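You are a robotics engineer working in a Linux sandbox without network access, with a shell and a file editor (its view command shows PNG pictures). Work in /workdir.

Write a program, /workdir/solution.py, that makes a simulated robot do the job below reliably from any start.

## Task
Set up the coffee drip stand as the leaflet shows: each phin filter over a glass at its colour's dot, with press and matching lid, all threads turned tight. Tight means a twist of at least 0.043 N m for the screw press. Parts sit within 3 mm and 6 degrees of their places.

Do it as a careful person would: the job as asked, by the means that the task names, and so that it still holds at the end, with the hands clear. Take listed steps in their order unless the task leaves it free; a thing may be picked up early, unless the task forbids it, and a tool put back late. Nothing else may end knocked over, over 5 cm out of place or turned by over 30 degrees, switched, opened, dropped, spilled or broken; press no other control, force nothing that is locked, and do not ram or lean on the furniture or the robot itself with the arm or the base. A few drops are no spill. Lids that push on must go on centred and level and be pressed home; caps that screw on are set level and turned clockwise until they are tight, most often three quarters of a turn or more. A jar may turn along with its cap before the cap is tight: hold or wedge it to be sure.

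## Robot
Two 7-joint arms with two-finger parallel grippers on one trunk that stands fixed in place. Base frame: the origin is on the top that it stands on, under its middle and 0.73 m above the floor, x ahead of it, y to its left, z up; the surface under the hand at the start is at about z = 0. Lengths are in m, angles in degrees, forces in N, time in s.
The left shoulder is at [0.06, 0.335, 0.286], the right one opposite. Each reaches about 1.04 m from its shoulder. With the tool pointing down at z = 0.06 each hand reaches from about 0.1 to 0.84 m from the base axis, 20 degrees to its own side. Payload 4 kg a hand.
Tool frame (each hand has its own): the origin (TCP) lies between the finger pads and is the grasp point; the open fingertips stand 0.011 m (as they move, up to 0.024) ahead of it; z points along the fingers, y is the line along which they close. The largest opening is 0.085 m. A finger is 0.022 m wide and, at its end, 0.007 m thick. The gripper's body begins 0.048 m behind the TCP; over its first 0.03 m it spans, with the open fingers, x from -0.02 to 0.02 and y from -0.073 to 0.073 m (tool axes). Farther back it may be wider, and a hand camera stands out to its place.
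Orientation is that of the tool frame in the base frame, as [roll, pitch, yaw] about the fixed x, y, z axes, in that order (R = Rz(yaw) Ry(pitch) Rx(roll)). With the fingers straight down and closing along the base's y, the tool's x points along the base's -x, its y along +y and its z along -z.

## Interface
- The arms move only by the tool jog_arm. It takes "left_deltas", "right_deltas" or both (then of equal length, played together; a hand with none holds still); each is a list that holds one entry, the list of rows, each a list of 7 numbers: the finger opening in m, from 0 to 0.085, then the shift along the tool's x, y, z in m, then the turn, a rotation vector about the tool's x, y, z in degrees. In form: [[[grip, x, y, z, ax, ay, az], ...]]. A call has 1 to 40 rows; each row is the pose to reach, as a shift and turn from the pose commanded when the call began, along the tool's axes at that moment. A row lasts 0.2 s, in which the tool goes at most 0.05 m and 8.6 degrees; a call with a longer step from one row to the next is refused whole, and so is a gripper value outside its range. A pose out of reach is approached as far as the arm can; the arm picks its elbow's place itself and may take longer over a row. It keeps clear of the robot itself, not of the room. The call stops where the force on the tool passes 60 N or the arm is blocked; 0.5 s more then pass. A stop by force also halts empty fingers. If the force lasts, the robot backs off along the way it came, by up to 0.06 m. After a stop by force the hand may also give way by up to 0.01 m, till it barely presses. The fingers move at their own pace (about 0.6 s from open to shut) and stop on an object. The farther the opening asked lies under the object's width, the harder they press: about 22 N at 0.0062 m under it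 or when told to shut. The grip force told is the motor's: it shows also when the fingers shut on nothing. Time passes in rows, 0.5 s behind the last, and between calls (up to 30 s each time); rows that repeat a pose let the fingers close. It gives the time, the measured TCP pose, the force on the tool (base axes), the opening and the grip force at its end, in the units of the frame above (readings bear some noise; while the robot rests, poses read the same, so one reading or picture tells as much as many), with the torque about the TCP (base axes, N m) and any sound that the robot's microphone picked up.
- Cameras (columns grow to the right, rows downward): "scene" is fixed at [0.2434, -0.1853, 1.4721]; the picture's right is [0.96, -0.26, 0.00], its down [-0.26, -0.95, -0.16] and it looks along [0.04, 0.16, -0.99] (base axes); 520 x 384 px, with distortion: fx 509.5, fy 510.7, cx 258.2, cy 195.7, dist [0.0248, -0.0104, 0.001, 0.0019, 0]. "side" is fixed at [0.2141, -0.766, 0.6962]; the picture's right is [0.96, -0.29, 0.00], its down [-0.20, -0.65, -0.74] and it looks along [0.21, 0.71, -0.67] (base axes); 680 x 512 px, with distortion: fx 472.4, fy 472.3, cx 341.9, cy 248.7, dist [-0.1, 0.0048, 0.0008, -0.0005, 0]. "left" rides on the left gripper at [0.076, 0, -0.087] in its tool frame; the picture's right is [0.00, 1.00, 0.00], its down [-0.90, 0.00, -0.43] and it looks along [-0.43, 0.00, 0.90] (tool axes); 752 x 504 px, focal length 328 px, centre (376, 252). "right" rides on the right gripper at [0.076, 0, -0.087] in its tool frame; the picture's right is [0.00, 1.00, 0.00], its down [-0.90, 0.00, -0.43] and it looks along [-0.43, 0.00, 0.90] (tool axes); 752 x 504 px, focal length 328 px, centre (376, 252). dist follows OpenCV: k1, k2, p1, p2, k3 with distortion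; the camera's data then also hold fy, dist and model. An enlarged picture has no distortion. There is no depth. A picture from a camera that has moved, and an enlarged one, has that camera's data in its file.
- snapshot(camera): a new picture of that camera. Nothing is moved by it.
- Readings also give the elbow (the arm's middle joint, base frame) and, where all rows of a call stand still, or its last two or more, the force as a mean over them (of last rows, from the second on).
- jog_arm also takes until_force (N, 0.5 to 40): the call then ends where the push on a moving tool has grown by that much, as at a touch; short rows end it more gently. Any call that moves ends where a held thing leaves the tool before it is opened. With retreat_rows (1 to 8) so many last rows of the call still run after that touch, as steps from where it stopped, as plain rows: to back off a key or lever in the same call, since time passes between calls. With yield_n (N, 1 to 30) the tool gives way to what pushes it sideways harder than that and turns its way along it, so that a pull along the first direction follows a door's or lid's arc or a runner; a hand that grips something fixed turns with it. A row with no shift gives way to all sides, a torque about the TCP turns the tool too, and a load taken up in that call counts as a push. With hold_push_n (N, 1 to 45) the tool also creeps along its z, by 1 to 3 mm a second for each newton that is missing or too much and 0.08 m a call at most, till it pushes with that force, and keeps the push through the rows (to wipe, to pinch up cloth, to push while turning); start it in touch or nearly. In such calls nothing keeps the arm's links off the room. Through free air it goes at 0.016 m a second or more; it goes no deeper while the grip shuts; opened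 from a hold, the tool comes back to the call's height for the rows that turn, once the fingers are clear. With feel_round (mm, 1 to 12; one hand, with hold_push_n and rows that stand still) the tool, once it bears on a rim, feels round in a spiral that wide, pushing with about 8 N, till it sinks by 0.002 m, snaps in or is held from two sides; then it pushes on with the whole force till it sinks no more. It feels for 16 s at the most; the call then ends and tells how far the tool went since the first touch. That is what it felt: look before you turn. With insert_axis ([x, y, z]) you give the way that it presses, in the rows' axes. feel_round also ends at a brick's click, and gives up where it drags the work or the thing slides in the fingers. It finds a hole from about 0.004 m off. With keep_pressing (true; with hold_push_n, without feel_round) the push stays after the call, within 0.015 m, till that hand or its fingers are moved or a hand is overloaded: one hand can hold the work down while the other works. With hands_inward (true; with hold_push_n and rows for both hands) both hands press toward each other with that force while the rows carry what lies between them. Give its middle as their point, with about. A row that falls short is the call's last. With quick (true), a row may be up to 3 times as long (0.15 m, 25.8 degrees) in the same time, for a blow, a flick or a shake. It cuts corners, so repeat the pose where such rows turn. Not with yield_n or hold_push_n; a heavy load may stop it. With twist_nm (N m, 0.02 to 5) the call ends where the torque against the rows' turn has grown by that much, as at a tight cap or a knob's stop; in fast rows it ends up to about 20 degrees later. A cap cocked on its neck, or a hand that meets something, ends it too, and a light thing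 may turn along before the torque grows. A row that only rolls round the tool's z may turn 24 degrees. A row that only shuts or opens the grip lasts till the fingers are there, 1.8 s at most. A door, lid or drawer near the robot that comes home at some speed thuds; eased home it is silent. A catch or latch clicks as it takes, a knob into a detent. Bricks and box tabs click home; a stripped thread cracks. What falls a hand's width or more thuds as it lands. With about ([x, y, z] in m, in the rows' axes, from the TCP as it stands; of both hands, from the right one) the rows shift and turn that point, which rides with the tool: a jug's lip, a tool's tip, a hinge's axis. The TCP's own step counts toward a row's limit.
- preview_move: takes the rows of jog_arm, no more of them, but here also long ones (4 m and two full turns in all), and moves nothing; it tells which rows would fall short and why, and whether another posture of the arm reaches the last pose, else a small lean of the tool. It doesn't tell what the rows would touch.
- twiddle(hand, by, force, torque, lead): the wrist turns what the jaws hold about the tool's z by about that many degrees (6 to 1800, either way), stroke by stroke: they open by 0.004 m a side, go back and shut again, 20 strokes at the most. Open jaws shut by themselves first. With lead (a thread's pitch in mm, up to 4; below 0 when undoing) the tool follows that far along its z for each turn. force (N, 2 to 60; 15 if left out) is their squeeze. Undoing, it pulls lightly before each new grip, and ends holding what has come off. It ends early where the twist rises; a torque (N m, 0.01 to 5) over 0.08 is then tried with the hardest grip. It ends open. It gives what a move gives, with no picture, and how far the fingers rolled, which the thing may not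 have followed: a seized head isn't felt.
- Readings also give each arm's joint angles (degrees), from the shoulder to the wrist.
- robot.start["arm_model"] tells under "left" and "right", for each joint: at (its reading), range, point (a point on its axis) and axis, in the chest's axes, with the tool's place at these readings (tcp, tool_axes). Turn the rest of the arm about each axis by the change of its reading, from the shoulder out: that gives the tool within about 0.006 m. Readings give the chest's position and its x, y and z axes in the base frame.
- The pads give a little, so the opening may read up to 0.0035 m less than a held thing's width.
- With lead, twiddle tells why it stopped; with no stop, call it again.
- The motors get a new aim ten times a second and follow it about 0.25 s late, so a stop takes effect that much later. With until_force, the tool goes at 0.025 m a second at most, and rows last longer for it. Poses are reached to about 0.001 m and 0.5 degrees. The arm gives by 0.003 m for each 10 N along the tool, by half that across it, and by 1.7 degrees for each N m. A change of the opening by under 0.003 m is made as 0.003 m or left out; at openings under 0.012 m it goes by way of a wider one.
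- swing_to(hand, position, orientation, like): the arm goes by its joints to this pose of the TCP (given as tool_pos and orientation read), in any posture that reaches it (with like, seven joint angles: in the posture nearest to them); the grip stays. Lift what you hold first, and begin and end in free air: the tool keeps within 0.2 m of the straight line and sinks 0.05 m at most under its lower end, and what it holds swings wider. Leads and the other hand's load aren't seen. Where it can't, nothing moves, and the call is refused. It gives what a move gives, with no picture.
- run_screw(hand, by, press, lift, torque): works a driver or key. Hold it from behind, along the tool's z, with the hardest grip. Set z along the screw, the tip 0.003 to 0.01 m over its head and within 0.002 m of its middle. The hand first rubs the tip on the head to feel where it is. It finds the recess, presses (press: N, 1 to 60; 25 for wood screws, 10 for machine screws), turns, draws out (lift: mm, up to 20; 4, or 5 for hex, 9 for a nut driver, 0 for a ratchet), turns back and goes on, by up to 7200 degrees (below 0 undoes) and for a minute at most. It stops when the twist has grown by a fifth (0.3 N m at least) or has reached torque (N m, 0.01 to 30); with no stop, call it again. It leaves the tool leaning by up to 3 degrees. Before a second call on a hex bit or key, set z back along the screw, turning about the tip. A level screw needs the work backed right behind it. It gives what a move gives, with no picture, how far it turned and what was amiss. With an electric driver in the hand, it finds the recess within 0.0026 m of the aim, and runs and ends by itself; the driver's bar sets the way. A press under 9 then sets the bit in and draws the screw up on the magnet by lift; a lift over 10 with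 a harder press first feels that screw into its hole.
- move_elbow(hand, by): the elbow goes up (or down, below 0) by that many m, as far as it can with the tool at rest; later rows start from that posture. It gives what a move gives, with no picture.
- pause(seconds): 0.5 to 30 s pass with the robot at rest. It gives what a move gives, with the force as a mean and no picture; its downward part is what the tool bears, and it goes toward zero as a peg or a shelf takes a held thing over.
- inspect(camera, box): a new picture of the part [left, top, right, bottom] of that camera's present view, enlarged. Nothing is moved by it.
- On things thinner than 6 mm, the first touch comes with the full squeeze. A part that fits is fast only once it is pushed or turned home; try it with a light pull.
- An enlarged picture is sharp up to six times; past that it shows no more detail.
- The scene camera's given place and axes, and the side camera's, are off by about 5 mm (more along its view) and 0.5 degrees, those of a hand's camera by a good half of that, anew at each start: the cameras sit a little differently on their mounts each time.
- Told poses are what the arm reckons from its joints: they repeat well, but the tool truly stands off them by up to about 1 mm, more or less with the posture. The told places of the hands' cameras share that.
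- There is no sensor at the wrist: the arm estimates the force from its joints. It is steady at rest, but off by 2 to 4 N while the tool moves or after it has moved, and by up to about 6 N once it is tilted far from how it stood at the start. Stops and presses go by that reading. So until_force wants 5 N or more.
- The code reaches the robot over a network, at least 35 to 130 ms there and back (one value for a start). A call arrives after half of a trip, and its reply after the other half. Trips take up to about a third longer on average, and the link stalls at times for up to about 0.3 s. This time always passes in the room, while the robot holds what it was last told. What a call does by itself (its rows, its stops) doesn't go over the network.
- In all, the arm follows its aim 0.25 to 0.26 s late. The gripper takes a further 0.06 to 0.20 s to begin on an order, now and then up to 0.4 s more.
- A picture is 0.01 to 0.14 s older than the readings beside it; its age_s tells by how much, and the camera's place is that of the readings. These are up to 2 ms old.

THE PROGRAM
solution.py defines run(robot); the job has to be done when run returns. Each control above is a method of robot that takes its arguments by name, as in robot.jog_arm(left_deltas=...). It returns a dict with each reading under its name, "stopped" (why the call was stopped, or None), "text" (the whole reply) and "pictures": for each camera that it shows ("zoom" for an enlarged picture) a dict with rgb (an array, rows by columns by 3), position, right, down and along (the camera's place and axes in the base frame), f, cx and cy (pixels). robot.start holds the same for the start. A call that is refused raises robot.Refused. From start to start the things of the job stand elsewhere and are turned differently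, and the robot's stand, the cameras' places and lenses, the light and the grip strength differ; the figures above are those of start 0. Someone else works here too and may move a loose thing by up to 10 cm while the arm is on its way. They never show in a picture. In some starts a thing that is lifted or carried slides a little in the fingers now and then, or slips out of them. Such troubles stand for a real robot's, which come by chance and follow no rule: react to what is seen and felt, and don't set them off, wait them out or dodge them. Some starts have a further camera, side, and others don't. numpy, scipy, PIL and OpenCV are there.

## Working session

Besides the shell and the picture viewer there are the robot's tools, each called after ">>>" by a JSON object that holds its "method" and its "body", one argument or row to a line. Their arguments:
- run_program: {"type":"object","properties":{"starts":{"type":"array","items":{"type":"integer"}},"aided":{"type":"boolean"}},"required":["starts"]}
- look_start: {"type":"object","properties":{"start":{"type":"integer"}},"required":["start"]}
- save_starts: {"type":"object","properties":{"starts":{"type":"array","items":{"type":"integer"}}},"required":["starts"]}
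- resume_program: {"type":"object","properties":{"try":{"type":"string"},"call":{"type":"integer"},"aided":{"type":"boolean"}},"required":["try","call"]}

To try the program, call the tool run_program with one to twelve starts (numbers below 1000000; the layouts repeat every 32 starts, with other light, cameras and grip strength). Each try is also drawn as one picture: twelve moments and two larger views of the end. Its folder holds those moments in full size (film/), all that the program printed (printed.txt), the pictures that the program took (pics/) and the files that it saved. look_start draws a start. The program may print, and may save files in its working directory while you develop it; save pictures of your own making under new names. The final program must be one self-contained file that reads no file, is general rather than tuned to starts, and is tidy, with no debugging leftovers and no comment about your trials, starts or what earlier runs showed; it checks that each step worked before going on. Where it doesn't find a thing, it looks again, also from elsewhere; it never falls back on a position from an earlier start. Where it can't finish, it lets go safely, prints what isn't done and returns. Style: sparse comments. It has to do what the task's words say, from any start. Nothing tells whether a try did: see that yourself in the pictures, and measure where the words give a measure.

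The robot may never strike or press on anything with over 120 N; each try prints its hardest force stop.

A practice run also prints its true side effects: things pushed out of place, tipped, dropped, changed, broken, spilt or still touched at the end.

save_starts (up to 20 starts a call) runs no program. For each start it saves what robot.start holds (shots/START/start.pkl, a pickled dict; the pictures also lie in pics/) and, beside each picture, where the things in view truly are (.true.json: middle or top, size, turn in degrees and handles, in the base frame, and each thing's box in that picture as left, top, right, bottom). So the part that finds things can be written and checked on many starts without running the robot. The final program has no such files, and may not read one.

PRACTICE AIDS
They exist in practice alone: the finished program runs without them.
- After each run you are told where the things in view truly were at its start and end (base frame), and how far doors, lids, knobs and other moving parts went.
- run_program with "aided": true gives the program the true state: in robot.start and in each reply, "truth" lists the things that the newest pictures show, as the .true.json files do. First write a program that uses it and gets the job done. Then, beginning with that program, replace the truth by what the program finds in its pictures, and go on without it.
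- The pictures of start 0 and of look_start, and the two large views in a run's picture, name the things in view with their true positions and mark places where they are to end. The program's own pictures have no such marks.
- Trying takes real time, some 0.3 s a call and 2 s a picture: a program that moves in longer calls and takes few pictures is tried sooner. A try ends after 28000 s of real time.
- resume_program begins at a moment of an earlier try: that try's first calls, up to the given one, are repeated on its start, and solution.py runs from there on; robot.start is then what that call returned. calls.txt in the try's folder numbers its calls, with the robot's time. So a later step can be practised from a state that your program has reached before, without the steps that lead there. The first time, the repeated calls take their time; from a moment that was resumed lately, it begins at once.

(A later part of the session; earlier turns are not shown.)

```bash
cd /workdir; cat src/a_geometry.py; cat src/c_hand.py
```

```text
"""Sets up the phin coffee drip stand in the leaflet's order: glasses, shelf, phins, presses, lids.

Things are found by fitting models of their edges to the pictures of the hand cameras.
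"""
from functools import cached_property, partial
from itertools import permutations, product

import cv2
import numpy as np
from scipy import ndimage
from scipy.spatial.transform import Rotation

MM = 0.001
DEG = np.pi / 180
UP = np.array([0.0, 0.0, 1.0])


class Trouble(Exception):
    """A step didn't work. lost: a thing whose place is now unknown."""

    def __init__(self, why, lost=None):
        super().__init__(why)
        self.lost = lost


def unit(v):
    return v / np.maximum(np.linalg.norm(v, axis=-1, keepdims=True), 1e-12)


def turn(vector):
    return Rotation.from_rotvec(vector).as_matrix()


def rotvec(matrix):
    return Rotation.from_matrix(matrix).as_rotvec()


def spin(angle):
    return turn(angle * UP)


def wrap(angle):
    return (angle + np.pi) % (2 * np.pi) - np.pi


def swing(a, b):
    """The shortest turn that takes direction a to b, as a rotation vector."""
    axis = np.cross(a, b)
    return unit(axis) * np.arctan2(np.linalg.norm(axis), a @ b)


class Pose:
    def __init__(self, p=(0, 0, 0), R=np.eye(3)):
        self.p, self.R = np.array(p, float), np.array(R, float)

    def __matmul__(self, other):
        return Pose(self.to_world(other.p), self.R @ other.R)

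    def inv(self):
        return Pose(-self.p @ self.R, self.R.T)

    def to_world(self, points):
        return np.asarray(points) @ self.R.T + self.p

    def to_local(self, points):
        return (np.asarray(points) - self.p) @ self.R

    def raised(self, height):
        return Pose(self.p + height * UP, self.R)

    def levelled(self, z):
        return Pose((*self.p[:2], z), turn(swing(self.axis, UP)) @ self.R)

    @property
    def axis(self):
        return self.R[:, 2]

    @property
    def tilt(self):
        return np.arccos(np.clip(self.R[2, 2], -1, 1))


# Edges are rows of a point and its tangent.

def ring(radius, z, x=0.0, y=0.0):
    n = int(np.clip(radius / MM * 2.5, 12, 64))
    a = (np.arange(n) + 0.5) * 2 * np.pi / n
    return np.c_[x + radius * np.cos(a), y + radius * np.sin(a), np.full(n, z), -np.sin(a), np.cos(a), np.zeros(n)]


def line(a, b):
    a, b = np.array(a, float), np.array(b, float)
    n = max(2, int(np.linalg.norm(b - a) / (3 * MM)))
    return np.c_[a + np.outer((np.arange(n) + 0.5) / n, b - a), np.tile(unit(b - a), (n, 1))]


class Lathe:
    """A solid of revolution, by its (radius, height) profile in mm.

    rings: the corners of the profile that show as circles; walls: its pieces that show as outlines.
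    """

    def __init__(self, profile, rings, walls, x=0.0):
        self.profile, self.at = np.array(profile) * MM, np.array([x, 0, 0])
        self.rings = np.vstack([ring(*self.profile[i]) for i in rings])
        self.outline = np.vstack([ring(r, z, x) for r, z in self.profile])
        self.walls = walls

    def edges(self, eye):
        eye, found = eye - self.at, [self.rings]
        for i in self.walls:
            (r0, z0), (r1, z1) = self.profile[i:i + 2]
            c = (r0 + (r1 - r0) * (eye[2] - z0) / (z1 - z0)) / max(np.hypot(*eye[:2]), 1e-6)
            if abs(c) < 0.9:
                for a in np.arctan2(eye[1], eye[0]) + np.arccos(c) * np.array([1, -1]):
                    found.append(line((r0 * np.cos(a), r0 * np.sin(a), z0), (r1 * np.cos(a), r1 * np.sin(a), z1)))
        return np.vstack(found) + np.r_[self.at, 0, 0, 0]

    def hides(self, points, eye):
        p, d = (points - self.at)[:, None], unit(eye - points)[:, None]
        (r0, z0), (r1, z1) = self.profile[:-1].T, self.profile[1:].T
        dz = np.where(z1 == z0, 0.01 * MM, z1 - z0)
        k = (r1 - r0) / dz
        r, dr = r0 + k * (p[..., 2] - z0), k * d[..., 2]
        a = d[..., 0] ** 2 + d[..., 1] ** 2 - dr ** 2 + 1e-12
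        b = p[..., 0] * d[..., 0] + p[..., 1] * d[..., 1] - r * dr
        disc = b * b - a * (p[..., 0] ** 2 + p[..., 1] ** 2 - r * r)
        t = (np.array([1, -1])[:, None, None] * np.sqrt(np.abs(disc)) - b) / a
        s = (p[..., 2] + t * d[..., 2] - z0) / dz
        return ((disc > 0) & (t > 0.4 * MM) & (s >= 0) & (s <= 1)).any(axis=(0, 2))

    def gap(self, points):
        p = (points - self.at)[..., None, :]
        (r0, z0), (r1, z1) = self.profile[:-1].T, self.profile[1:].T
        out = np.hypot(p[..., 0], p[..., 1]) - np.maximum(r0, r1)
        over = np.abs(p[..., 2] - (z0 + z1) / 2) - np.abs(z1 - z0) / 2
        return np.hypot(np.maximum(out, 0), np.maximum(over, 0)).min(axis=-1)


class Block:
    """A box between two corners in mm, with round holes (x, radius) through it and flat marks on top."""

    def __init__(self, low, high, holes=(), marks=()):
        self.low, self.high = np.minimum(low, high) * MM, np.maximum(low, high) * MM
        self.holes, self.marks = np.array(holes) * MM, np.array(marks) * MM

    @cached_property
    def outline(self):
        (x0, y0, z0), (x1, y1, z1) = self.low, self.high
        corners = [(x0, y0), (x1, y0), (x1, y1), (x0, y1)]
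        found = [line((*corners[i - 1], z), (*corners[i], z)) for i in range(4) for z in (z0, z1)]
        found += [ring(r, z, x) for x, r in self.holes for z in (z0, z1)]
        return np.vstack(found + [ring(r, z1, x, y) for x, y, r in self.marks])

    def edges(self, eye):
        return self.outline

    def hides(self, points, eye):
        d = unit(eye - points) + 1e-12
        t = np.stack([(self.low - points) / d, (self.high - points) / d])
        enter, leave = np.maximum(t.min(axis=0).max(axis=1), 0), t.max(axis=0).min(axis=1)
        hidden = leave > enter + 0.2 * MM
        for x, r in self.holes:
            ends = points + np.stack([enter, leave])[..., None] * d
            hidden &= np.hypot(ends[..., 0] - x, ends[..., 1]).max(axis=0) > r + 0.01 * MM
        return hidden

    def gap(self, points):
        return np.linalg.norm(points - np.clip(points, self.low, self.high), axis=-1)

    def skin(self):
        """Points all over the box's faces."""
        grid = [np.linspace(a, b, int((b - a) / 0.012) + 2) for a, b in zip(self.low, self.high)]
        points = np.stack(np.meshgrid(*grid), axis=-1).reshape(-1, 3)
        return points[(np.isclose(points, self.low) | np.isclose(points, self.high)).any(axis=1)]


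class Shape:
    """In mm and degrees. size: half length and height; grip: the width gripped and the height that the fingertips
    go down to; lying: the tilt when it lies on its side; waists: the width and height at which it is gripped then,
    and when upside down; paint: a ring that shows its colour."""

    def __init__(self, name, solids, size=(0, 0), grip=(0, 0), lying=0, waists=(), paint=None):
        self.name, self.solids, self.paint = name, solids, paint
        self.radius, self.height = np.array(size) * MM
        self.width, self.tips = np.array(grip) * MM
        self.lying, self.waists = lying * DEG, np.array(waists) * MM
        self.round = isinstance(solids[0], Lathe)

    def resting(self, place, tilt=0.0, heading=0.0):
        """The pose in which it rests on a place, tilted toward a heading."""
        thing = Thing(self, Pose(R=spin(heading) @ turn([0, tilt, 0])))
        return Pose(place - np.r_[thing.middle[:2], thing.span[0]], thing.pose.R)


class Thing:
    def __init__(self, shape, pose, colour=None):
        self.shape, self.pose, self.colour, self.quality = shape, pose, colour, 0.0

    def __str__(self):
        return f'{self.colour or ""} {self.shape.name}'.strip()

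    @property
    def middle(self):
        return self.pose.to_world(UP * self.shape.height / 2)

    @property
    def toppled(self):
        return self.pose.tilt > 50 * DEG

    @property
    def outline(self):
        return self.pose.to_world(np.vstack([s.outline for s in self.shape.solids])[:, :3])

    @property
    def span(self):
        """The heights of its lowest and its highest point."""
        heights = self.outline[:, 2]
        return heights.min(), heights.max()

    def hides(self, points, eye):
        points, eye = self.pose.to_local(points), self.pose.to_local(eye)
        return np.any([s.hides(points, eye) for s in self.shape.solids], axis=0)

    def gap(self, points):
        points = self.pose.to_local(points)
        return np.min([s.gap(points) for s in self.shape.solids], axis=0)

    def clashes(self, other):
        """Whether two things can't both be where they seem to be."""
        if self.shape is other.shape:
            return np.linalg.norm(self.middle - other.middle) < 1.2 * self.shape.radius
        inside = other.gap(self.middle) == 0 or np.mean(other.gap(self.outline) == 0) > 0.15
        return inside and (self.shape, other.shape) != (PRESS, PHIN)

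    def edges(self, eye, others=()):
        """Points and tangents of the edges that can be seen from eye."""
        edges = np.vstack([s.edges(self.pose.to_local(eye)) for s in self.shape.solids])
        points, tangents = self.pose.to_world(edges[:, :3]), edges[:, 3:] @ self.pose.R.T
        for thing in (self, *(other for other in others if other.shape is not GLASS)):
            seen = ~thing.hides(points, eye)
            points, tangents = points[seen], tangents[seen]
        return points, tangents


PITCH, DOT_Y, BASE_TOP, POST_X = 80 * MM, -41 * MM, 18 * MM, 126 * MM
STAND = Shape('stand', [
    Block((-140, -52, 0), (140, 52, 18), marks=[(x, y, r) for x in (-80, 0, 80) for y, r in ((0, 26.8), (-41, 7.9))]),
    *(Lathe([(7.5, 18), (7.5, 98), (3.9, 98), (3.9, 113), (2, 118), (0, 118)], [1, 4], [0, 2], x)
      for x in (-POST_X, POST_X))], (150, 118))
SHELF = Shape('shelf', [Block((-140, -28, 0), (140, 28, 12), [(-126, 4.7), (-80, 20.9), (0, 20.9), (80, 20.9), (126, 4.7)])],
              (143, 12), (56, 0.5))
GLASS = Shape('glass', [Lathe([(0, 1), (25.3, 1), (28.9, 71.5), (25.9, 71.5)], [1, 2, 3], [1])],
              (29, 72), (57, 41), 87, [(55, 42), (52, 12)])
PHIN = Shape('phin', [Lathe([(0, 0), (19.5, 0), (19.5, 8), (37, 8), (37, 10.3), (27.1, 13.7), (27.1, 59), (27.5, 60.4),
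                             (26.7, 62), (24.6, 62), (24.5, 14.3), (0, 14.3)], [3, 4, 5, 7, 8, 9, 10], [5])],
             (37, 62), (55, 30), 101, [(54, 40), (39, 9)], paint=(26, 60))
PRESS = Shape('press', [Lathe([(0, 0), (22.7, 0), (22.7, 3), (5.5, 3), (5.5, 39.4), (9.1, 39.4), (9.1, 51), (8, 52), (0, 52)],
                              [1, 2, 3, 5, 6, 7], [3, 5])], (23, 52), (18, 41), 106, [(18, 49), (45, 1)])
LID = Shape('lid', [Lathe([(0, 0), (31, 0), (31, 7.8), (17.5, 23.7), (7, 23.7), (7, 35), (5.5, 37), (0, 37)],
                          [1, 2, 3, 5], [2, 4])], (31, 37), (14, 26), 131, [(62, 4), (62, 4)], paint=(21, 20))


def fingertip(opening):
    """How far the fingertips stand ahead of the TCP: they swing on links."""
    return 0.024 - 0.057 + np.sqrt(0.057 ** 2 - max(opening / 2 - 0.005, 0) ** 2)


def gripper(opening):
    half, tip = opening / 2 / MM, fingertip(opening) / MM
    blocks = [Block((-20, -60 - half / 3, -90), (20, 60 + half / 3, -48))]
    for side in (-1, 1):
        blocks += [Block((-11.5, side * half, tip - 38), (11.5, side * (half + 7), tip)),
                   Block((-10, side * (half + 7), tip - 38), (10, side * (half + 12.5), tip - 5)),
                   Block((-15, side * half, -48), (15, side * (half + 33), tip - 39))]
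    return Shape('gripper', blocks)


CAMERA = Pose((0.076, 0, -0.087), np.array([(0, 1, 0), (-0.9026, 0, -0.4305), (-0.4305, 0, 0.9026)]).T)
WRIST = np.vstack([Block((-54, -38, -170), (40, 38, -84)).skin(), Block((40, -16, -170), (99, 16, -82)).skin(),
                   Block((-50, -50, -350), (50, 50, -170)).skin()[::3]])


FLIP = np.diag([-1.0, 1, -1])
UPPER_ARM, FOREARM, TOOL_LENGTH, SHORTEST, LONGEST = 0.421, 0.3145, 0.31, 0.258, 0.715
MAST = np.array([0.02, 0.0])


def pointing_down(yaw, lean=0.0):
    """A tool orientation. The camera looks toward yaw, and the wrist leans to the camera's side."""
    return spin(yaw) @ turn([0, -lean, 0]) @ FLIP


class Hand:
    def __init__(self, robot, name):
        self.robot, self.name, self.side = robot, name, 1 if name == 'left' else -1
        self.shoulder = np.add(robot.start['chest position'], robot.start['arm_model'][name]['point'][1])
        self.mount = Pose()
        self.load = self.held = self.gripped = None
        self.parked = False
        self.note(robot.start)
        self.grip = min(self.opening, 0.085)

    def note(self, reply):
        key = self.name + '_'
        self.pose = Pose(reply[key + 'tool_pos'],
                         Rotation.from_euler('xyz', reply[key + 'orientation'], degrees=True).as_matrix())
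        self.opening, self.joints = reply[key + 'gripper_width'], np.array(reply[key + 'joint angles']) * DEG
        self.force = np.array(reply[key + 'force'])
        self.reply = reply  #D
        if self.load:
            self.load.pose = self.pose @ self.held
            if self.opening < self.gripped - 7 * MM:
                thing, self.load = self.load, None
                raise Trouble(f'the {thing} slipped out of the fingers', thing)
        return reply['stopped']

    def take(self, thing):
        self.load, self.held, self.gripped = thing, self.pose.inv() @ thing.pose, self.opening

    def wrist(self, pose):
        return pose.p - TOOL_LENGTH * pose.axis - self.shoulder

    def bearing(self, pose):
        x, y, _ = self.wrist(pose)
        return np.arctan2(y, x)

    def roll(self, pose):
        """About how far the last joint is from the middle of its range."""
        level = turn(swing(pose.axis, -UP)) @ pose.R
        return wrap(np.arctan2(level[1, 0], level[0, 0]) - self.bearing(pose))

    def upright(self, place, roll=0.0):
        return Pose(place, pointing_down(self.bearing(Pose(place, FLIP)) + np.pi + roll))

    def margin(self, pose):
        """How far a pose lies within the arm's reach, with the arm clear of the mast."""
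        wrist, mast = self.wrist(pose), MAST - self.shoulder[:2]
        nearest = wrist[:2] * np.clip(mast @ wrist[:2] / (wrist[:2] @ wrist[:2]), 0, 1)
        length = np.linalg.norm(wrist)
        return min(length - SHORTEST, LONGEST - length, np.linalg.norm(nearest - mast) - 0.12)

    def bend(self, pose):
        """About how far the wrist is bent, with the elbow up."""
        wrist = self.wrist(pose)
        drop = np.arccos((FOREARM ** 2 + wrist @ wrist - UPPER_ARM ** 2) / (2 * FOREARM * np.linalg.norm(wrist)))
        return np.arccos(pose.axis @ turn(drop * unit(np.cross(UP, wrist))) @ unit(wrist))

    def reaches(self, pose):
        return (pose.axis[2] < -0.5 and self.margin(pose) > 0 and abs(self.roll(pose)) < 120 * DEG
                and self.bend(pose) < 103 * DEG)

    def play(self, rows, **options):
        """Runs rows of jog_arm and returns why they stopped, if they did."""
        self.parked = False
        try:
            stopped = self.note(self.robot.jog_arm(**{self.name + '_deltas': [np.array(rows).tolist()]}, **options))
        except self.robot.Refused as refusal:
            raise Trouble(f'a move was refused: {refusal}')
        if stopped and 'until_force' not in options: log('STOP', stopped, self.opening, self.pose.p, self.reply['text'][-200:] if 0 else self.reply.get('sound'))  #D
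        return stopped

    def jog(self, poses, **options):
        for i in range(0, len(poses), 40):
            steps = [self.pose.inv() @ pose for pose in poses[i:i + 40]]
            stopped = self.play([np.r_[self.grip, s.p, rotvec(s.R) / DEG] for s in steps], **options)
            if stopped:
                return stopped
        return None

    def route(self, *goals, step=0.045):
        """Poses through the goals, turning the way round that the last joint allows."""
        last_joint = -self.side * self.joints[6]
        a, roll, poses = self.pose, last_joint + wrap(self.roll(self.pose) - last_joint), []
        for b in goals:
            lean_a, lean_b = swing(-UP, a.axis), swing(-UP, b.axis)
            yaw_a, yaw_b = roll + self.bearing(a) + np.pi, self.roll(b) + self.bearing(b) + np.pi
            turning = abs(yaw_b - yaw_a) + np.linalg.norm(lean_b - lean_a)
            n = int(max(np.linalg.norm(b.p - a.p) / step, turning / (8.3 * DEG))) + 1
            for t in np.arange(1, n + 1) / n:
                poses.append(Pose(a.p + t * (b.p - a.p),
                                  turn(lean_a + t * (lean_b - lean_a)) @ pointing_down(yaw_a + t * (yaw_b - yaw_a))))
            a, roll = b, self.roll(b)
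        return poses

    def move(self, *goals, step=0.045):
        for _ in range(2):
            stopped = self.jog(self.route(*goals, step=step))
            if stopped:
                raise Trouble(f'the {self.name} arm stopped: {stopped}')
            goals, off = goals[-1:], goals[-1].inv() @ self.pose
            if np.linalg.norm(off.p) < 3 * MM and np.linalg.norm(rotvec(off.R)) < 1.5 * DEG:
                return
            log('short', off.p / MM, rotvec(off.R) / DEG, self.joints / DEG, self.reply['text'][-300:])  #D
        raise Trouble(f'the {self.name} arm fell short')

    def settle(self, goal):
        """Moves, and takes out what is left of the move's error."""
        self.move(goal)
        for _ in range(3):
            off = goal.inv() @ self.pose
            if np.linalg.norm(off.p[:2]) < 0.3 * MM and np.linalg.norm(rotvec(off.R)) < 0.25 * DEG:
                return
            self.jog(self.route(goal))

    def feel(self, goal, step, force=7):
        """Goes toward the goal; true if it touched something on the way."""
        return bool(self.jog(self.route(goal, step=step), until_force=force))

    def set_grip(self, opening):
        self.grip = float(np.clip(opening, 0, 0.085))
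        self.play([[self.grip, 0, 0, 0, 0, 0, 0]])

    def rise(self, level):
        if self.pose.p[2] < level - 3 * MM:
            self.move(self.pose.raised(level - self.pose.p[2]))

    def park(self):
        """Goes out to its own side, in a posture with room for every joint."""
        if not self.parked:
            self.rise(0.32)
            place = Pose((0.3, self.side * 0.5, 0.32), FLIP)
            bearing = self.bearing(place) / DEG
            try:
                self.note(self.robot.swing_to(hand=self.name, position=place.p.tolist(), orientation=[180, 0, bearing],
                                              like=[-self.side * bearing, 0, 0, 110, 0, 70, 0]))
            except self.robot.Refused:
                self.move(self.upright(place.p))
            self.parked = True

    def look(self, *things):
        """A picture, enlarged to show the things if some are given."""
        reply = None
        if things:
            camera = self.pose @ CAMERA @ self.mount
            d = camera.to_local(np.vstack([thing.edges(camera.p)[0] for thing in things]))
            whole = self.robot.start['pictures'][self.name]
            size = np.array(whole['rgb'].shape[1::-1])
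            uv = np.clip((whole['cx'], whole['cy']) + whole['f'] * d[:, :2] / np.maximum(d[:, 2:], 0.02), 0, size)
            part = size * max(((np.ptp(uv, axis=0) + 60) / size).max(), 0.3) if len(uv) else size
            if part[0] < 0.9 * size[0]:
                corner = np.clip((uv.min(axis=0) + uv.max(axis=0) - part) / 2, 0, size - part)
                reply = self.robot.inspect(camera=self.name, box=np.r_[corner, corner + part].astype(int).tolist())
        reply = reply or self.robot.snapshot(camera=self.name)
        picture = reply['pictures'].get('zoom') or reply['pictures'][self.name]
        COUNT[0] += 1  #D
        return View(picture, self.mount, Thing(gripper(self.opening), self.pose))
```

```bash
cd /workdir; cat src/b_vision.py
```

```text
HUES = {'red': 355, 'gold': 42, 'blue': 218}
BINS = 12


class View:
    def __init__(self, picture, mount, fingers):
        self.told = fingers.pose @ CAMERA
        self.pose, self.fingers = self.told @ mount, fingers
        self.f, self.centre = picture['f'], np.array([picture['cx'], picture['cy']]) - 0.5
        self.rgb = cv2.GaussianBlur(picture['rgb'].astype(np.float32), (0, 0), 0.8)
        self.size = np.array(self.rgb.shape[1::-1])

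    def project(self, points):
        d = self.pose.to_local(points)
        return self.centre + self.f * d[..., :2] / np.maximum(d[..., 2:], MM)

    def on_level(self, uv, z):
        rays = np.c_[(uv - self.centre) / self.f, np.ones(len(uv))] @ self.pose.R.T
        return self.pose.p + rays * (z - self.pose.p[2]) / np.minimum(rays[:, 2:], -1e-3)

    def inside(self, uv):
        return ((uv > 3) & (uv < self.size - 4)).all(axis=-1)

    def shows(self, points):
        return self.inside(self.project(points)) & ~self.fingers.hides(points, self.pose.p)

    def scale(self, point):
        """Pixels per metre at a point."""
        return self.f / max(self.pose.to_local(point)[2], 0.05)

    def sample(self, uv):
        uv = uv.astype(np.float32)
        return cv2.remap(self.rgb, uv[..., 0], uv[..., 1], cv2.INTER_LINEAR, borderMode=cv2.BORDER_REPLICATE)

    def normals(self, points, tangents):
        uv = self.project(points)
        return uv, unit(self.project(points + 0.1 * MM * tangents) - uv)[..., ::-1] * [1, -1]

    def crossings(self, uv, normals, reach):
        """Offsets and strengths of the picture's edges along each normal."""
        steps = np.arange(-reach - 2, reach + 3)
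        path, side = uv[:, None] + steps[:, None] * normals[:, None], normals[:, None, ::-1] * [1, -1]
        before, on, after = (self.sample(path + k * side) for k in (-1.5, 0, 1.5))
        colour = (before + on + after) / 3
        slope = np.linalg.norm(colour[:, 2:] - colour[:, :-2], axis=2) / 2
        askew = np.linalg.norm(after - before, axis=2)[:, 2:-2] / 3
        a, b, c = slope[:, :-2], slope[:, 1:-1], slope[:, 2:]
        peak = (b > a) & (b >= c)
        offsets = steps[2:-2] + peak * (a - c) / np.minimum(2 * (a - 2 * b + c), -1e-6)
        return offsets, peak * b ** 2 / (b ** 2 + 16 + (3 * askew) ** 2)

    @cached_property
    def edge_maps(self):
        """For each direction, how much more edge there is near each pixel than in the other directions."""
        gx, gy = (cv2.Sobel(self.rgb, -1, *order) / 8 for order in ((1, 0), (0, 1)))
        c, s = (cv2.GaussianBlur(m.sum(axis=2), (0, 0), 0.7) for m in (gx * gx - gy * gy, 2 * gx * gy))
        power, angle = np.hypot(c, s), np.arctan2(s, c)
        maps = [power / (power + 16) * np.exp(4 * (np.cos(angle - 2 * np.pi * k / BINS) - 1)) for k in range(BINS)]
        maps = np.array([cv2.GaussianBlur(cv2.dilate(m.astype(np.float32), np.ones((3, 3))), (0, 0), 0.8) for m in maps])
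        maps -= maps.mean(axis=0)
        maps[:, [0, -1]] = maps[:, :, [0, -1]] = 0
        return maps

    def match(self, parts, shifts):
        """A rough score for each shift of some sets of edges, all of which have to show."""
        scores = np.ones(len(shifts))
        for points, tangents in parts:
            normals = self.normals(points + shifts.mean(axis=0), tangents)[1]
            bins = np.round(np.arctan2(normals[:, 1], normals[:, 0]) / np.pi * BINS).astype(int) % BINS
            uv = np.clip(np.round(self.project(points + shifts[:, None])), 0, self.size - 1).astype(int)
            scores *= np.maximum(self.edge_maps[bins, uv[..., 1], uv[..., 0]].sum(axis=1), 0) / max(len(points), 1)
        return scores ** (1 / len(parts))

    def tinted(self, points, paint, least=0.2):
        hue, saturation, _ = cv2.cvtColor(self.sample(self.project(points)[None]) / 255, cv2.COLOR_RGB2HSV)[0].T
        return (np.abs((hue - HUES[paint] + 180) % 360 - 180) < 22) & (saturation > least)

    def colour(self, points):
        """The name of the paint that most of the points show, or None."""
        points = points[self.shows(points)]
        shown = [paint for paint in HUES if len(points) > 3 and self.tinted(points, paint).mean() > 0.5]
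        return shown[0] if shown else None


def freedom(across, up, tilt, yaw=0.0):
    """How far a pose may be off, along and about the thing's own axes, from mm and degrees."""
    return np.r_[np.broadcast_to(across, 2) * MM, up * MM, np.broadcast_to(tilt, 2) * DEG, yaw * DEG] + 1e-7


def fit(views, thing, free, reach, others=(), mount=None):
    """Moves thing.pose to where its edges meet those in the views, up to reach away.

    Returns the share of its edges that are then met. A camera mount, if given, is fitted as well.
    """
    prior = np.r_[free, freedom(6, 6, 0.8, 0.8) if mount else np.full(6, 1e-9)]
    pivot, total = Pose(UP * thing.shape.tips), np.zeros(12)
    scale = max(view.scale(thing.middle) for view in views)
    first, sharp = max(reach * scale, 4), max(0.8, 0.2 * MM * scale)
    for span in np.ceil(np.geomspace(first, 4 * sharp, 4)).astype(int):
        frame, rows, wanted = thing.pose @ pivot, [], 0
        for view in views:
            points, tangents = thing.edges(view.pose.p, [view.fingers, *others])
            uv, normals = view.normals(points, tangents)
            ok = view.inside(uv)
            wanted += 0.25 * len(thing.edges(view.pose.p)[0])
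            if ok.any():
                d, q, normals = view.pose.to_local(points[ok]), frame.to_local(points[ok]), normals[ok]
                g = view.f / d[:, 2:] * np.c_[normals, -(normals * d[:, :2]).sum(axis=1) / d[:, 2]]
                h = g @ view.pose.R.T @ frame.R
                rows.append((np.c_[h, np.cross(q, h), -g, -np.cross(d, g)], *view.crossings(uv[ok], normals, span)))
        if not rows:
            return 0.0
        jacobian, offsets, strengths = map(np.vstack, zip(*rows))
        step = np.zeros(12)
        for blur in np.geomspace(span / 2, max(sharp, span / 8), 8):
            pull = strengths * np.exp(-0.5 * ((offsets - (jacobian @ step)[:, None]) / blur) ** 2)
            mass = pull.sum(axis=1) + 1e-9
            weighted = jacobian.T * mass / (mass + 0.15) / (2 * blur) ** 2
            step = np.linalg.solve(weighted @ jacobian + np.diag(prior ** -2),
                                   weighted @ ((pull * offsets).sum(axis=1) / mass) - total / prior ** 2)
        total += step
        thing.pose = frame @ Pose(step[:3], turn(step[3:6])) @ pivot.inv()
        if mount:
            mount.p, mount.R = mount.to_world(step[6:9]), mount.R @ turn(step[9:])
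            for view in views:
                view.pose = view.told @ mount
    met = np.abs(offsets - (jacobian @ step)[:, None]) < 1.5 * sharp
    return np.minimum(2 * (strengths * met).max(axis=1), 1).sum() / max(len(met), wanted)


def scan(view, models, z, count, wanted=None):
    """The best places on level z, each as a score, a model's number and the place. model(place) gives its edges there."""
    step, n = 2 / view.scale(view.on_level(view.centre[None], z)[0]), 30
    xs, ys = np.arange(0.08, 0.64, step * n), np.arange(-0.6, 0.64, step * n)
    cells = (np.arange(n) - (n - 1) / 2) * step
    shifts = np.stack(np.meshgrid(cells, cells, 0, indexing='ij'), axis=-1).reshape(-1, 3)
    scores, places = np.zeros((len(models), len(xs), n, len(ys), n)), np.zeros((len(xs), n, len(ys), n, 3))
    for i, j in np.ndindex(len(xs), len(ys)):
        place = np.array([xs[i], ys[j], z])
        places[i, :, j] = (place + shifts).reshape(n, n, 3)
        seen = view.shows(place + shifts)
        if wanted and seen.any():
            seen &= wanted(place + shifts)
        for k, model in enumerate(models if seen.any() else ()):
            scores[k, i, :, j] = (seen * view.match(model(place), shifts)).reshape(n, n)
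    scores, places = scores.reshape(len(models), len(xs) * n, -1), places.reshape(len(xs) * n, -1, 3)
    peaks = np.argwhere((scores == ndimage.maximum_filter(scores, (1, 7, 7))) & (scores > 0.08))
    best = []
    for k, i, j in sorted(peaks, key=lambda peak: -scores[tuple(peak)]):
        if sum(np.linalg.norm(places[i, j] - place) < 15 * MM for *_, place in best) < 2:
            best.append((scores[k, i, j], k, places[i, j]))
        if len(best) == count:
            break
    return best


def boards(view, shape, radius, y, levels):
    """Rough poses of a board, the best first, from pairs of its three rings."""
    def circle(place):
        edges = ring(radius, 0)
        return [(edges[:, :3] + place, edges[:, 3:])]

    places = [place for z in levels for *_, place in scan(view, [circle], z, 24 if len(levels) == 1 else 12)]
    poses = []
    for a, b in permutations(places, 2):
        (dx, dy, dz), length = b - a, np.linalg.norm(b - a)
        for first, steps in ((-1, 1), (0, 1), (-1, 2)):
            if abs(length - steps * PITCH) < 4 * MM * steps and abs(dz) < 0.6 * length:
                pair = Pose((a + b) / 2, spin(np.arctan2(dy, dx)) @ turn([0, -np.arcsin(dz / length), 0]))
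                poses.append(pair @ Pose((-(first + steps / 2) * PITCH, -y, -shape.solids[0].high[2])))
    return sorted(poses, key=lambda pose: -view.match([Thing(shape, pose).edges(view.pose.p)], np.zeros((1, 3)))[0])


def upright_poses(view, shape):
    """Rough poses for a shape that stands on the table or a tray, the best first."""
    if shape is STAND:
        return boards(view, shape, 8 * MM, DOT_Y, [BASE_TOP])
    if shape is SHELF:
        return boards(view, shape, 21 * MM, 0, [23 * MM])
    found = scan(view, [lambda place: [Thing(shape, Pose(place)).edges(view.pose.p)]], 4 * MM, 10)
    return [Pose(place) for *_, place in found]


def fallen_poses(view, shape, others):
    """Rough poses for a shape that may lie anywhere and anyhow."""
    def thirds(pose, place):
        thing = Thing(shape, Pose(place) @ pose)
        points, tangents = thing.edges(view.pose.p)
        part = np.clip(thing.pose.to_local(points)[:, 2] / shape.height * 3, 0, 2).astype(int)
        return [(points[part == k], tangents[part == k]) for k in range(3) if (part == k).sum() > 3]

    def wanted(places):
        points = places + 15 * MM * UP
        hidden = [other.hides(points, view.pose.p) for other in others if other.shape is not GLASS]
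        paints = set(HUES) - {other.colour for other in others if other.shape is shape}
        tinted = [view.tinted(points, paint, 0.5 if paint == 'gold' else 0.2) for paint in paints]
        return ~np.any(hidden, axis=0) & (np.any(tinted, axis=0) if shape.paint else True)

    if shape is SHELF:
        return boards(view, shape, 21 * MM, 0, np.arange(12, 135, 13) * MM)[:20]
    poses = []
    for tilt in (0, shape.lying, np.pi, *np.array((20, 40, 60, 80, 160) if shape.paint else (25, 127)) * DEG):
        headings = np.linspace(0, 2 * np.pi, int(30 * np.sin(tilt)) + 1, endpoint=False)
        ways, count = [shape.resting(np.zeros(3), tilt, heading) for heading in headings], 6 if 1.5 < tilt < 2.5 else 3
        levels = (4, 20, 105, 130, 160) if tilt == 0 else (4, 110, 160) if tilt < 30 * DEG else (4,)
        found = [peak for z in levels for peak in scan(view, [partial(thirds, way) for way in ways], z * MM, count, wanted)]
        poses += [Pose(place) @ ways[k] for _, k, place in sorted(found, key=lambda peak: -peak[0])[:count]]
    return poses


def read_colour(view, thing):
    if thing.shape.paint:
        thing.colour = view.colour(thing.pose.to_world(ring(*np.array(thing.shape.paint) * MM)[:, :3]))


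def convincing(thing):
    return thing.quality > (0.55 if thing.shape in (GLASS, PRESS) else 0.64) and (thing.colour or not thing.shape.paint)


def detect(views, shape, others=()):
    """Upright things of a shape that all the views show, the best match first."""
    free = {STAND: freedom(4, 5, 0.7, 3), SHELF: freedom(6, 8, (8, 4), 3)}.get(shape, freedom(3, 4, 3))
    found = []
    for view in views:
        tries = 10
        for pose in upright_poses(view, shape):
            thing = Thing(shape, pose)
            known = [*others, *(t for t in found if t.quality > 0.7)]
            if any(other.gap(thing.middle) == 0 for other in known) or not all(v.shows(thing.middle[None])[0] for v in views):
                continue
            fit([view], thing, free * [1, 1, 0.1, 1, 1, 1], 4 * MM if shape.round else 8 * MM, others)
            thing.quality = fit(views, thing, free, 6 * MM, others)
            read_colour(view, thing)
            if convincing(thing) and not any(thing.clashes(other) for other in others):
                found.append(thing)
            tries -= 1
            if not tries:
                break
    kept = []
    for thing in sorted(found, key=lambda t: -t.quality):
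        near = kept + [other for other in others if shape.round and other.shape.round]
        if all(np.linalg.norm(thing.middle - other.middle) > 1.2 * shape.radius for other in near):
            kept.append(thing)
    return kept
```

```bash
cd /workdir; sed -n 1,290p src/d_job.py
```

```text
FIXTURES = [Thing(Shape('robot', [Lathe([(0, 0), (55, 0), (55, top), (0, top)], [1], [])], (55, top)), Pose((x, y, 0)))
            for x, y, top in ((*MAST, 900), (0.06, 0.335, 350), (0.06, -0.335, 350))]
TRAY_TOP, TRAY_RIM, CLEAR = 6 * MM, 20 * MM, 15 * MM
# How high over its support's foot each part comes to rest, and how deep it goes in on the way, in mm.
SEATS = {GLASS: (13.3, 5), SHELF: (98, 20), PHIN: (2, 8), PRESS: (29, 33), LID: (56.5, 12)}
# The press's height at its stop; a stroke's turn, the press's descent in it and the push (N) that goes with it.
SCREWED_HOME, STROKE, SINK, PUSH = 24 * MM, 280 * DEG, 0.62 * MM, 9
# The arm can't feel so small a twist. It follows from the push: DRAG is the phin's friction, in N m per newton.
TIGHT, DRAG = 0.043, 0.009


class Slot:
    """A place for a part: on the thing in another slot, x along it."""

    def __init__(self, shape, colour=None, base=None, x=0.0):
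        self.shape, self.colour, self.base, self.x = shape, colour, base, x
        self.thing, self.tight = None, False

    def __str__(self):
        return f'{self.shape.name} at the {self.colour} dot' if self.colour else self.shape.name

    @property
    def done(self):
        return self.thing and (self.tight or self.shape is not PRESS)

    def takes(self, thing):
        return thing.shape is self.shape and thing.colour in (None, self.colour)

    @property
    def pose(self):
        return self.base.thing.pose @ Pose((self.x, 0, SEATS[self.shape][0] * MM))

    def holds(self, thing):
        """Whether the thing has gone into its place; a press may be screwed down."""
        off = self.pose.inv() @ thing.pose
        x, y, z = off.p / MM
        level = off.tilt < (4 if self.shape.round else 1.8) * DEG and (self.shape.round or abs(off.R[1, 0]) < 0.03)
        return level and np.hypot(x, y) < 3 and (-9 if self.shape is PRESS else -4.5) < z < 3


def grasps(thing):
    """The width to grip, by how much the hand may stop short, and the poses that it may take in the thing's frame."""
    shape, poses = thing.shape, []
    if thing.toppled:
        width, height = shape.waists[int(thing.pose.tilt > 150 * DEG)]
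        depth = np.clip(thing.pose.to_world(UP * height)[2] - thing.span[0] - 4 * MM, 5 * MM, 10 * MM)
        for lean, flip in product((0, 15, 30, 45), (0, np.pi)):
            R = pointing_down(0, thing.pose.tilt - lean * DEG) @ spin(flip)
            poses.append(Pose(UP * height - R[:, 2] * (fingertip(width) - depth), R))
        return width, depth - 2 * MM, poses
    depth = min((shape.height - shape.tips) / 2, 0.015)
    for lean in np.array((0, 8, 15, 22, 30)) * DEG:
        R, tips = pointing_down(0, lean), shape.tips + (0.011 * np.sin(lean) if shape in (LID, SHELF) else 0)
        poses.append(Pose(UP * (tips + depth) - R[:, 2] * (fingertip(shape.width) - depth), R))
    return shape.width, 3 * MM, poses


class Job:
    def __init__(self, robot):
        self.hands = self.left, self.right = Hand(robot, 'left'), Hand(robot, 'right')
        self.things, self.root, self.slots, self.spots = [], Slot(STAND), [], []
        self.origin = self.lost = None
        self.failures, self.chance = 0, np.random.default_rng(0)

    @property
    def stand(self):
        return self.root.thing

    def others(self, *things):
        return [t for t in self.things if t not in things]

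    def loose(self):
        return self.others(self.stand, *(slot.thing for slot in self.slots))

    def use(self, hand):
        (self.left if hand is self.right else self.right).park()
        return hand

    def hand_for(self, place):
        return self.use(max(self.hands, key=lambda hand: min(hand.margin(Pose(place, FLIP)), 0.04) - 0.01 * hand.parked))

    def level(self, hand):
        """The height at which the hand and its load clear everything."""
        hang = max(hand.pose.p[2] - hand.load.span[0], 0.02) if hand.load else 0.03
        return max([STAND.height] + [t.span[1] for t in self.others(hand.load)]) + 0.04 + hang

    def travel(self, hand, goal):
        """Up, across and down, with a long load kept away from the robot."""
        level, out = self.level(hand), 0.16 + (hand.load.shape.radius if hand.load else 0)
        high = [end.raised(max(level - end.p[2], 0)) for end in (hand.pose, goal)]
        wide = [Pose((max(end.p[0], out), *end.p[1:]), end.R) for end in high]
        way = [hand.pose, high[0], *wide, high[1], goal]
        hand.move(*(b for a, b in zip(way, way[1:-1]) if np.linalg.norm(b.p - a.p) > 3 * MM), goal)

    # Looking

    def overview(self, x, y):
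        """Takes two pictures of the place, crosswise from above, and gives each with the hand that took it."""
        hand = self.use(self.left if y > 0 else self.right)
        hand.grip = 0.085
        for yaw, ahead in ((np.pi, 0.04), (np.pi / 2, 0.0)):
            place = np.clip(x, 0.24, 0.46) + ahead, np.clip(y, -0.45, 0.47), 0.31
            poses = [Pose(place, pointing_down(way * yaw)) for way in (1, -1)]
            self.travel(hand, min(poses, key=lambda pose: abs(hand.roll(pose))))
            yield hand, hand.look()

    def find_stand(self):
        for x, y in ((0.29, 0.1), (0.3, -0.01), (0.3, 0.22), (0.42, 0.1), (0.33, -0.15)):
            found = [thing for _, view in self.overview(x, y) for thing in detect([view], STAND)]
            log('stand', [(t.quality, t.pose.p) for t in found])  #D
            if found:
                return max(found, key=lambda thing: thing.quality).pose.levelled(0)
        raise Trouble('the stand was not found')

    def calibrate(self, hand):
        """Finds how the camera sits on the hand, from pictures of the stand."""
        x, y, _ = self.stand.pose.p
        views = []
        self.use(hand)
        for shift, z, roll in ((0.07, 0.28, 90), (-0.07, 0.28, 90), (0, 0.18, 90), (0, 0.18, -90), (0, 0.3, -90)):
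            pose = hand.upright((max(x, 0.27) + shift, min(y, 0.14), z), roll * DEG)
            self.travel(hand, pose)
            views.append(hand.look())
        for count in range(1, len(views) + 1):
            fit(views[:count], self.stand, freedom(3, 0, 0, 2), 12 * MM, mount=hand.mount)
        fit(views, self.stand, freedom(3, 0, 0, 2), 2 * MM, mount=hand.mount)
        worst = min(fit([view], Thing(STAND, self.stand.pose), freedom(0.5, 0.5, 0, 0.2), 2 * MM) for view in views)
        log('calibrate', hand.name, worst, hand.mount.p / MM, rotvec(hand.mount.R) / DEG, self.stand.pose.p / MM)  #D
        if worst < 0.62:
            raise Trouble('the pictures of the stand do not agree')
        return views

    def read_dots(self, views):
        dots = {}
        for x in (-PITCH, 0, PITCH):
            points = self.stand.pose.to_world(ring(4 * MM, BASE_TOP, x, DOT_Y)[:, :3])
            names = [view.colour(points) for view in views]
            dots[max(HUES, key=names.count)] = x
        if len(dots) < 3:
            raise Trouble('the colours of the dots are unclear')
        return dots

    def prepare(self):
        """Finds the things, checks the cameras on the stand and lists the leaflet's steps."""
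        for hand in self.hands:
            hand.mount = Pose()
        self.root.thing = Thing(STAND, self.find_stand())
        self.things = [self.stand]
        views = self.calibrate(self.left)
        self.survey(0.35, 0.35)
        dots = self.read_dots(views + self.calibrate(self.right))
        self.survey(0.33, -0.28)
        self.spots = [np.r_[thing.pose.p[:2], TRAY_TOP] for thing in self.loose() if thing.shape.round]
        shelf = Slot(SHELF, None, self.root)
        phins = [Slot(PHIN, colour, shelf, x) for colour, x in dots.items()]
        self.slots = [Slot(GLASS, colour, self.root, x) for colour, x in dots.items()] + [shelf] + phins
        self.slots += [Slot(shape, phin.colour, phin) for shape in (PRESS, LID) for phin in phins]

    def add(self, thing):
        """Notes a thing; a thing that is one of a kind is then no longer where it was."""
        if thing.shape not in (GLASS, PRESS):
            self.things = self.others(*(t for t in self.loose() if (t.shape, t.colour) == (thing.shape, thing.colour)))
        self.things.append(thing)

    def missing(self, shape):
        return max((1 if shape is SHELF else 3) - sum(thing.shape is shape for thing in self.things), 0)

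    def survey(self, x, y):
        """Finds the things that stand round a place anew."""
        views = [view for _, view in self.overview(x, y)]
        shown = [t for t in self.loose() if all(view.shows(t.middle[None])[0] for view in views)]
        self.things = self.others(*shown)
        for shape in (SHELF, PHIN, LID, GLASS, PRESS):
            count = self.missing(shape)
            for thing in reversed(detect(views, shape, self.things)[:count]) if count else ():
                self.add(thing)
        log('survey', x, y, [f'{t} {t.quality:.2f} {(t.pose.p / MM).astype(int)} {t.pose.tilt / DEG:.0f}' for t in self.loose()])  #D

    def plausible(self, thing):
        """Whether a find may be a missing thing: of a missing colour, on the table and not within a known thing."""
        if thing.shape.paint and thing.colour in (None, *(t.colour for t in self.things if t.shape is thing.shape)):
            return False
        return thing.span[0] > -8 * MM and not any(thing.clashes(other) for other in self.things + FIXTURES)

    def confirm(self, hand, thing, first, free):
        """Whether a picture from another side agrees with the first one."""
        def worth(pose):
            eye = (pose @ CAMERA).p
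            parallax = np.linalg.norm(swing(unit(first.pose.p - thing.middle), unit(eye - thing.middle)))
            return len(thing.edges(eye, self.things)[0]) * min(parallax, 20 * DEG)

        (x, y, _), aside = thing.middle, (-0.06, 0, 0.06)
        poses = [hand.upright((max(x + dx, 0.2), y + dy, max(self.level(hand), thing.span[1] + 0.1)), roll * DEG)
                 for dx, dy, roll in product(aside, aside, (-90, 0, 90))]
        poses = [pose for pose in poses if hand.reaches(pose)]
        if not poses:
            return False
        self.travel(hand, max(poses, key=worth))
        views = [first, hand.look(thing)]
        for reach in (8 * MM, 3 * MM):
            fit(views, thing, free, reach, self.things)
        thing.quality = min(fit([view], Thing(thing.shape, thing.pose), free / 6, 2 * MM, self.things) for view in views)
        dump(views[1], thing, self.things, free, 0, thing)  #D
        return convincing(thing) and self.plausible(thing)

    def search(self, shape, near):
        """Looks all over the table for missing things, however they lie."""
        free = freedom(4, 4, 7, 0 if shape.round else 3)
        grid = sorted(product((0.24, 0.42), (-0.4, -0.2, -0.01, 0.2, 0.4)), key=lambda place: np.hypot(*(place - near)))
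        for x, y in (near, *grid):
            for hand, view in self.overview(x, y):
                finds = []
                for pose in fallen_poses(view, shape, self.things):
                    thing = Thing(shape, pose)
                    thing.quality = fit([view], thing, free, 4 * MM if shape.round else 8 * MM, self.things)
                    read_colour(view, thing)
                    if thing.quality > 0.45 and self.plausible(thing):
                        closer = hand.look(thing)
                        thing.quality = fit([closer], thing, free, 4 * MM, self.things)
                        dump(closer, thing, self.things, free, 0, thing)  #D
                        log('found', thing, f'{thing.quality:.2f}', thing.middle / MM, int(thing.pose.tilt / DEG))  #D
                        finds.append((thing, closer))
                for thing, closer in sorted(finds, key=lambda find: -find[0].quality)[:5]:
                    if thing.quality > 0.45 and self.plausible(thing) and self.confirm(hand, thing, closer, free):
                        log('confirmed', thing, f'{thing.quality:.2f}', thing.middle / MM, int(thing.pose.tilt / DEG))  #D
                        self.add(thing)
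                    if not self.missing(shape):
                        return

    def find(self, slot):
        """A loose thing for the slot. What was lost from view is looked for first."""
        lost, self.lost = self.lost, None
        near = (lost or self.stand).middle[:2]
        if lost is self.stand:
            shift = self.find_stand() @ self.stand.pose.inv()
            for thing in self.others(*self.loose()):
                thing.pose = shift @ thing.pose
        elif lost:
            self.things = self.others(lost)
            self.survey(*near)
        if self.missing(slot.shape):
            self.search(slot.shape, near)
        fitting = [thing for thing in self.loose() if slot.takes(thing)]
        if not fitting:
            self.failures += 2
            raise Trouble(f'no {slot} was found')
        return max(fitting, key=lambda thing: thing.quality - thing.pose.tilt + 3 * (thing.span[0] > 0.05))

    def refit(self, view, thing, free, reach, guesses=()):
        """Corrects a thing's pose from a picture, if that shows it. Other guesses are tried unless it fits well."""
        best = Thing(thing.shape, thing.pose)
        for pose in (thing.pose, *guesses):
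            trial = Thing(thing.shape, pose)
            trial.quality = fit([view], trial, free, reach, self.others(thing))
            best = max(best, trial, key=lambda t: t.quality)
            if best.quality > 0.7:
                break
        dump(view, thing, self.others(thing), free, reach, best)  #D
        seen = best.quality > 0.43
        if seen:
            thing.pose, thing.quality = best.pose, best.quality
        return seen

    def refit_support(self, view, slot, across):
        return self.refit(view, slot.base.thing, freedom(across, 0, 0, 0 if slot.shape.round else 0.1), 2 * across * MM)

    def refit_load(self, view, hand):
        """Finds how the load sits in the fingers, where it may have slid."""
        load = hand.load
        free = freedom((3, 0.7), 3, (0.7, 4), 0 if load.shape.round else 0.7)
        slid = [load.pose.raised(slide * MM) for slide in (-6, 6, -12, 12, -18, -24, -30)]
        if not self.refit(view, load, free, 6 * MM, slid):
            raise Trouble(f'the {load} has shifted in the fingers')
        hand.take(load)

    # Planning

    def room(self, pose, opening, thing):
        """How far the hand stays from all but the thing, at a pose and on the way down to it."""
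        fingers, wrist = pose.to_world(np.vstack([block.skin() for block in gripper(opening).solids])), pose.to_world(WRIST)
        if fingers[:, 2].min() < min(TRAY_TOP, thing.span[0]) - MM or wrist[:, 2].min() < TRAY_RIM:
            return -1
        points = np.vstack([part + UP * height for part in (fingers, wrist) for height in np.arange(0, 0.15, 0.025)])
        room = CLEAR
        for other in self.others(thing) + FIXTURES:
            near = np.linalg.norm(points - other.middle, axis=1) < np.hypot(other.shape.radius, other.shape.height / 2) + CLEAR
            room = other.gap(points[near]).min(initial=room)
        return room
```

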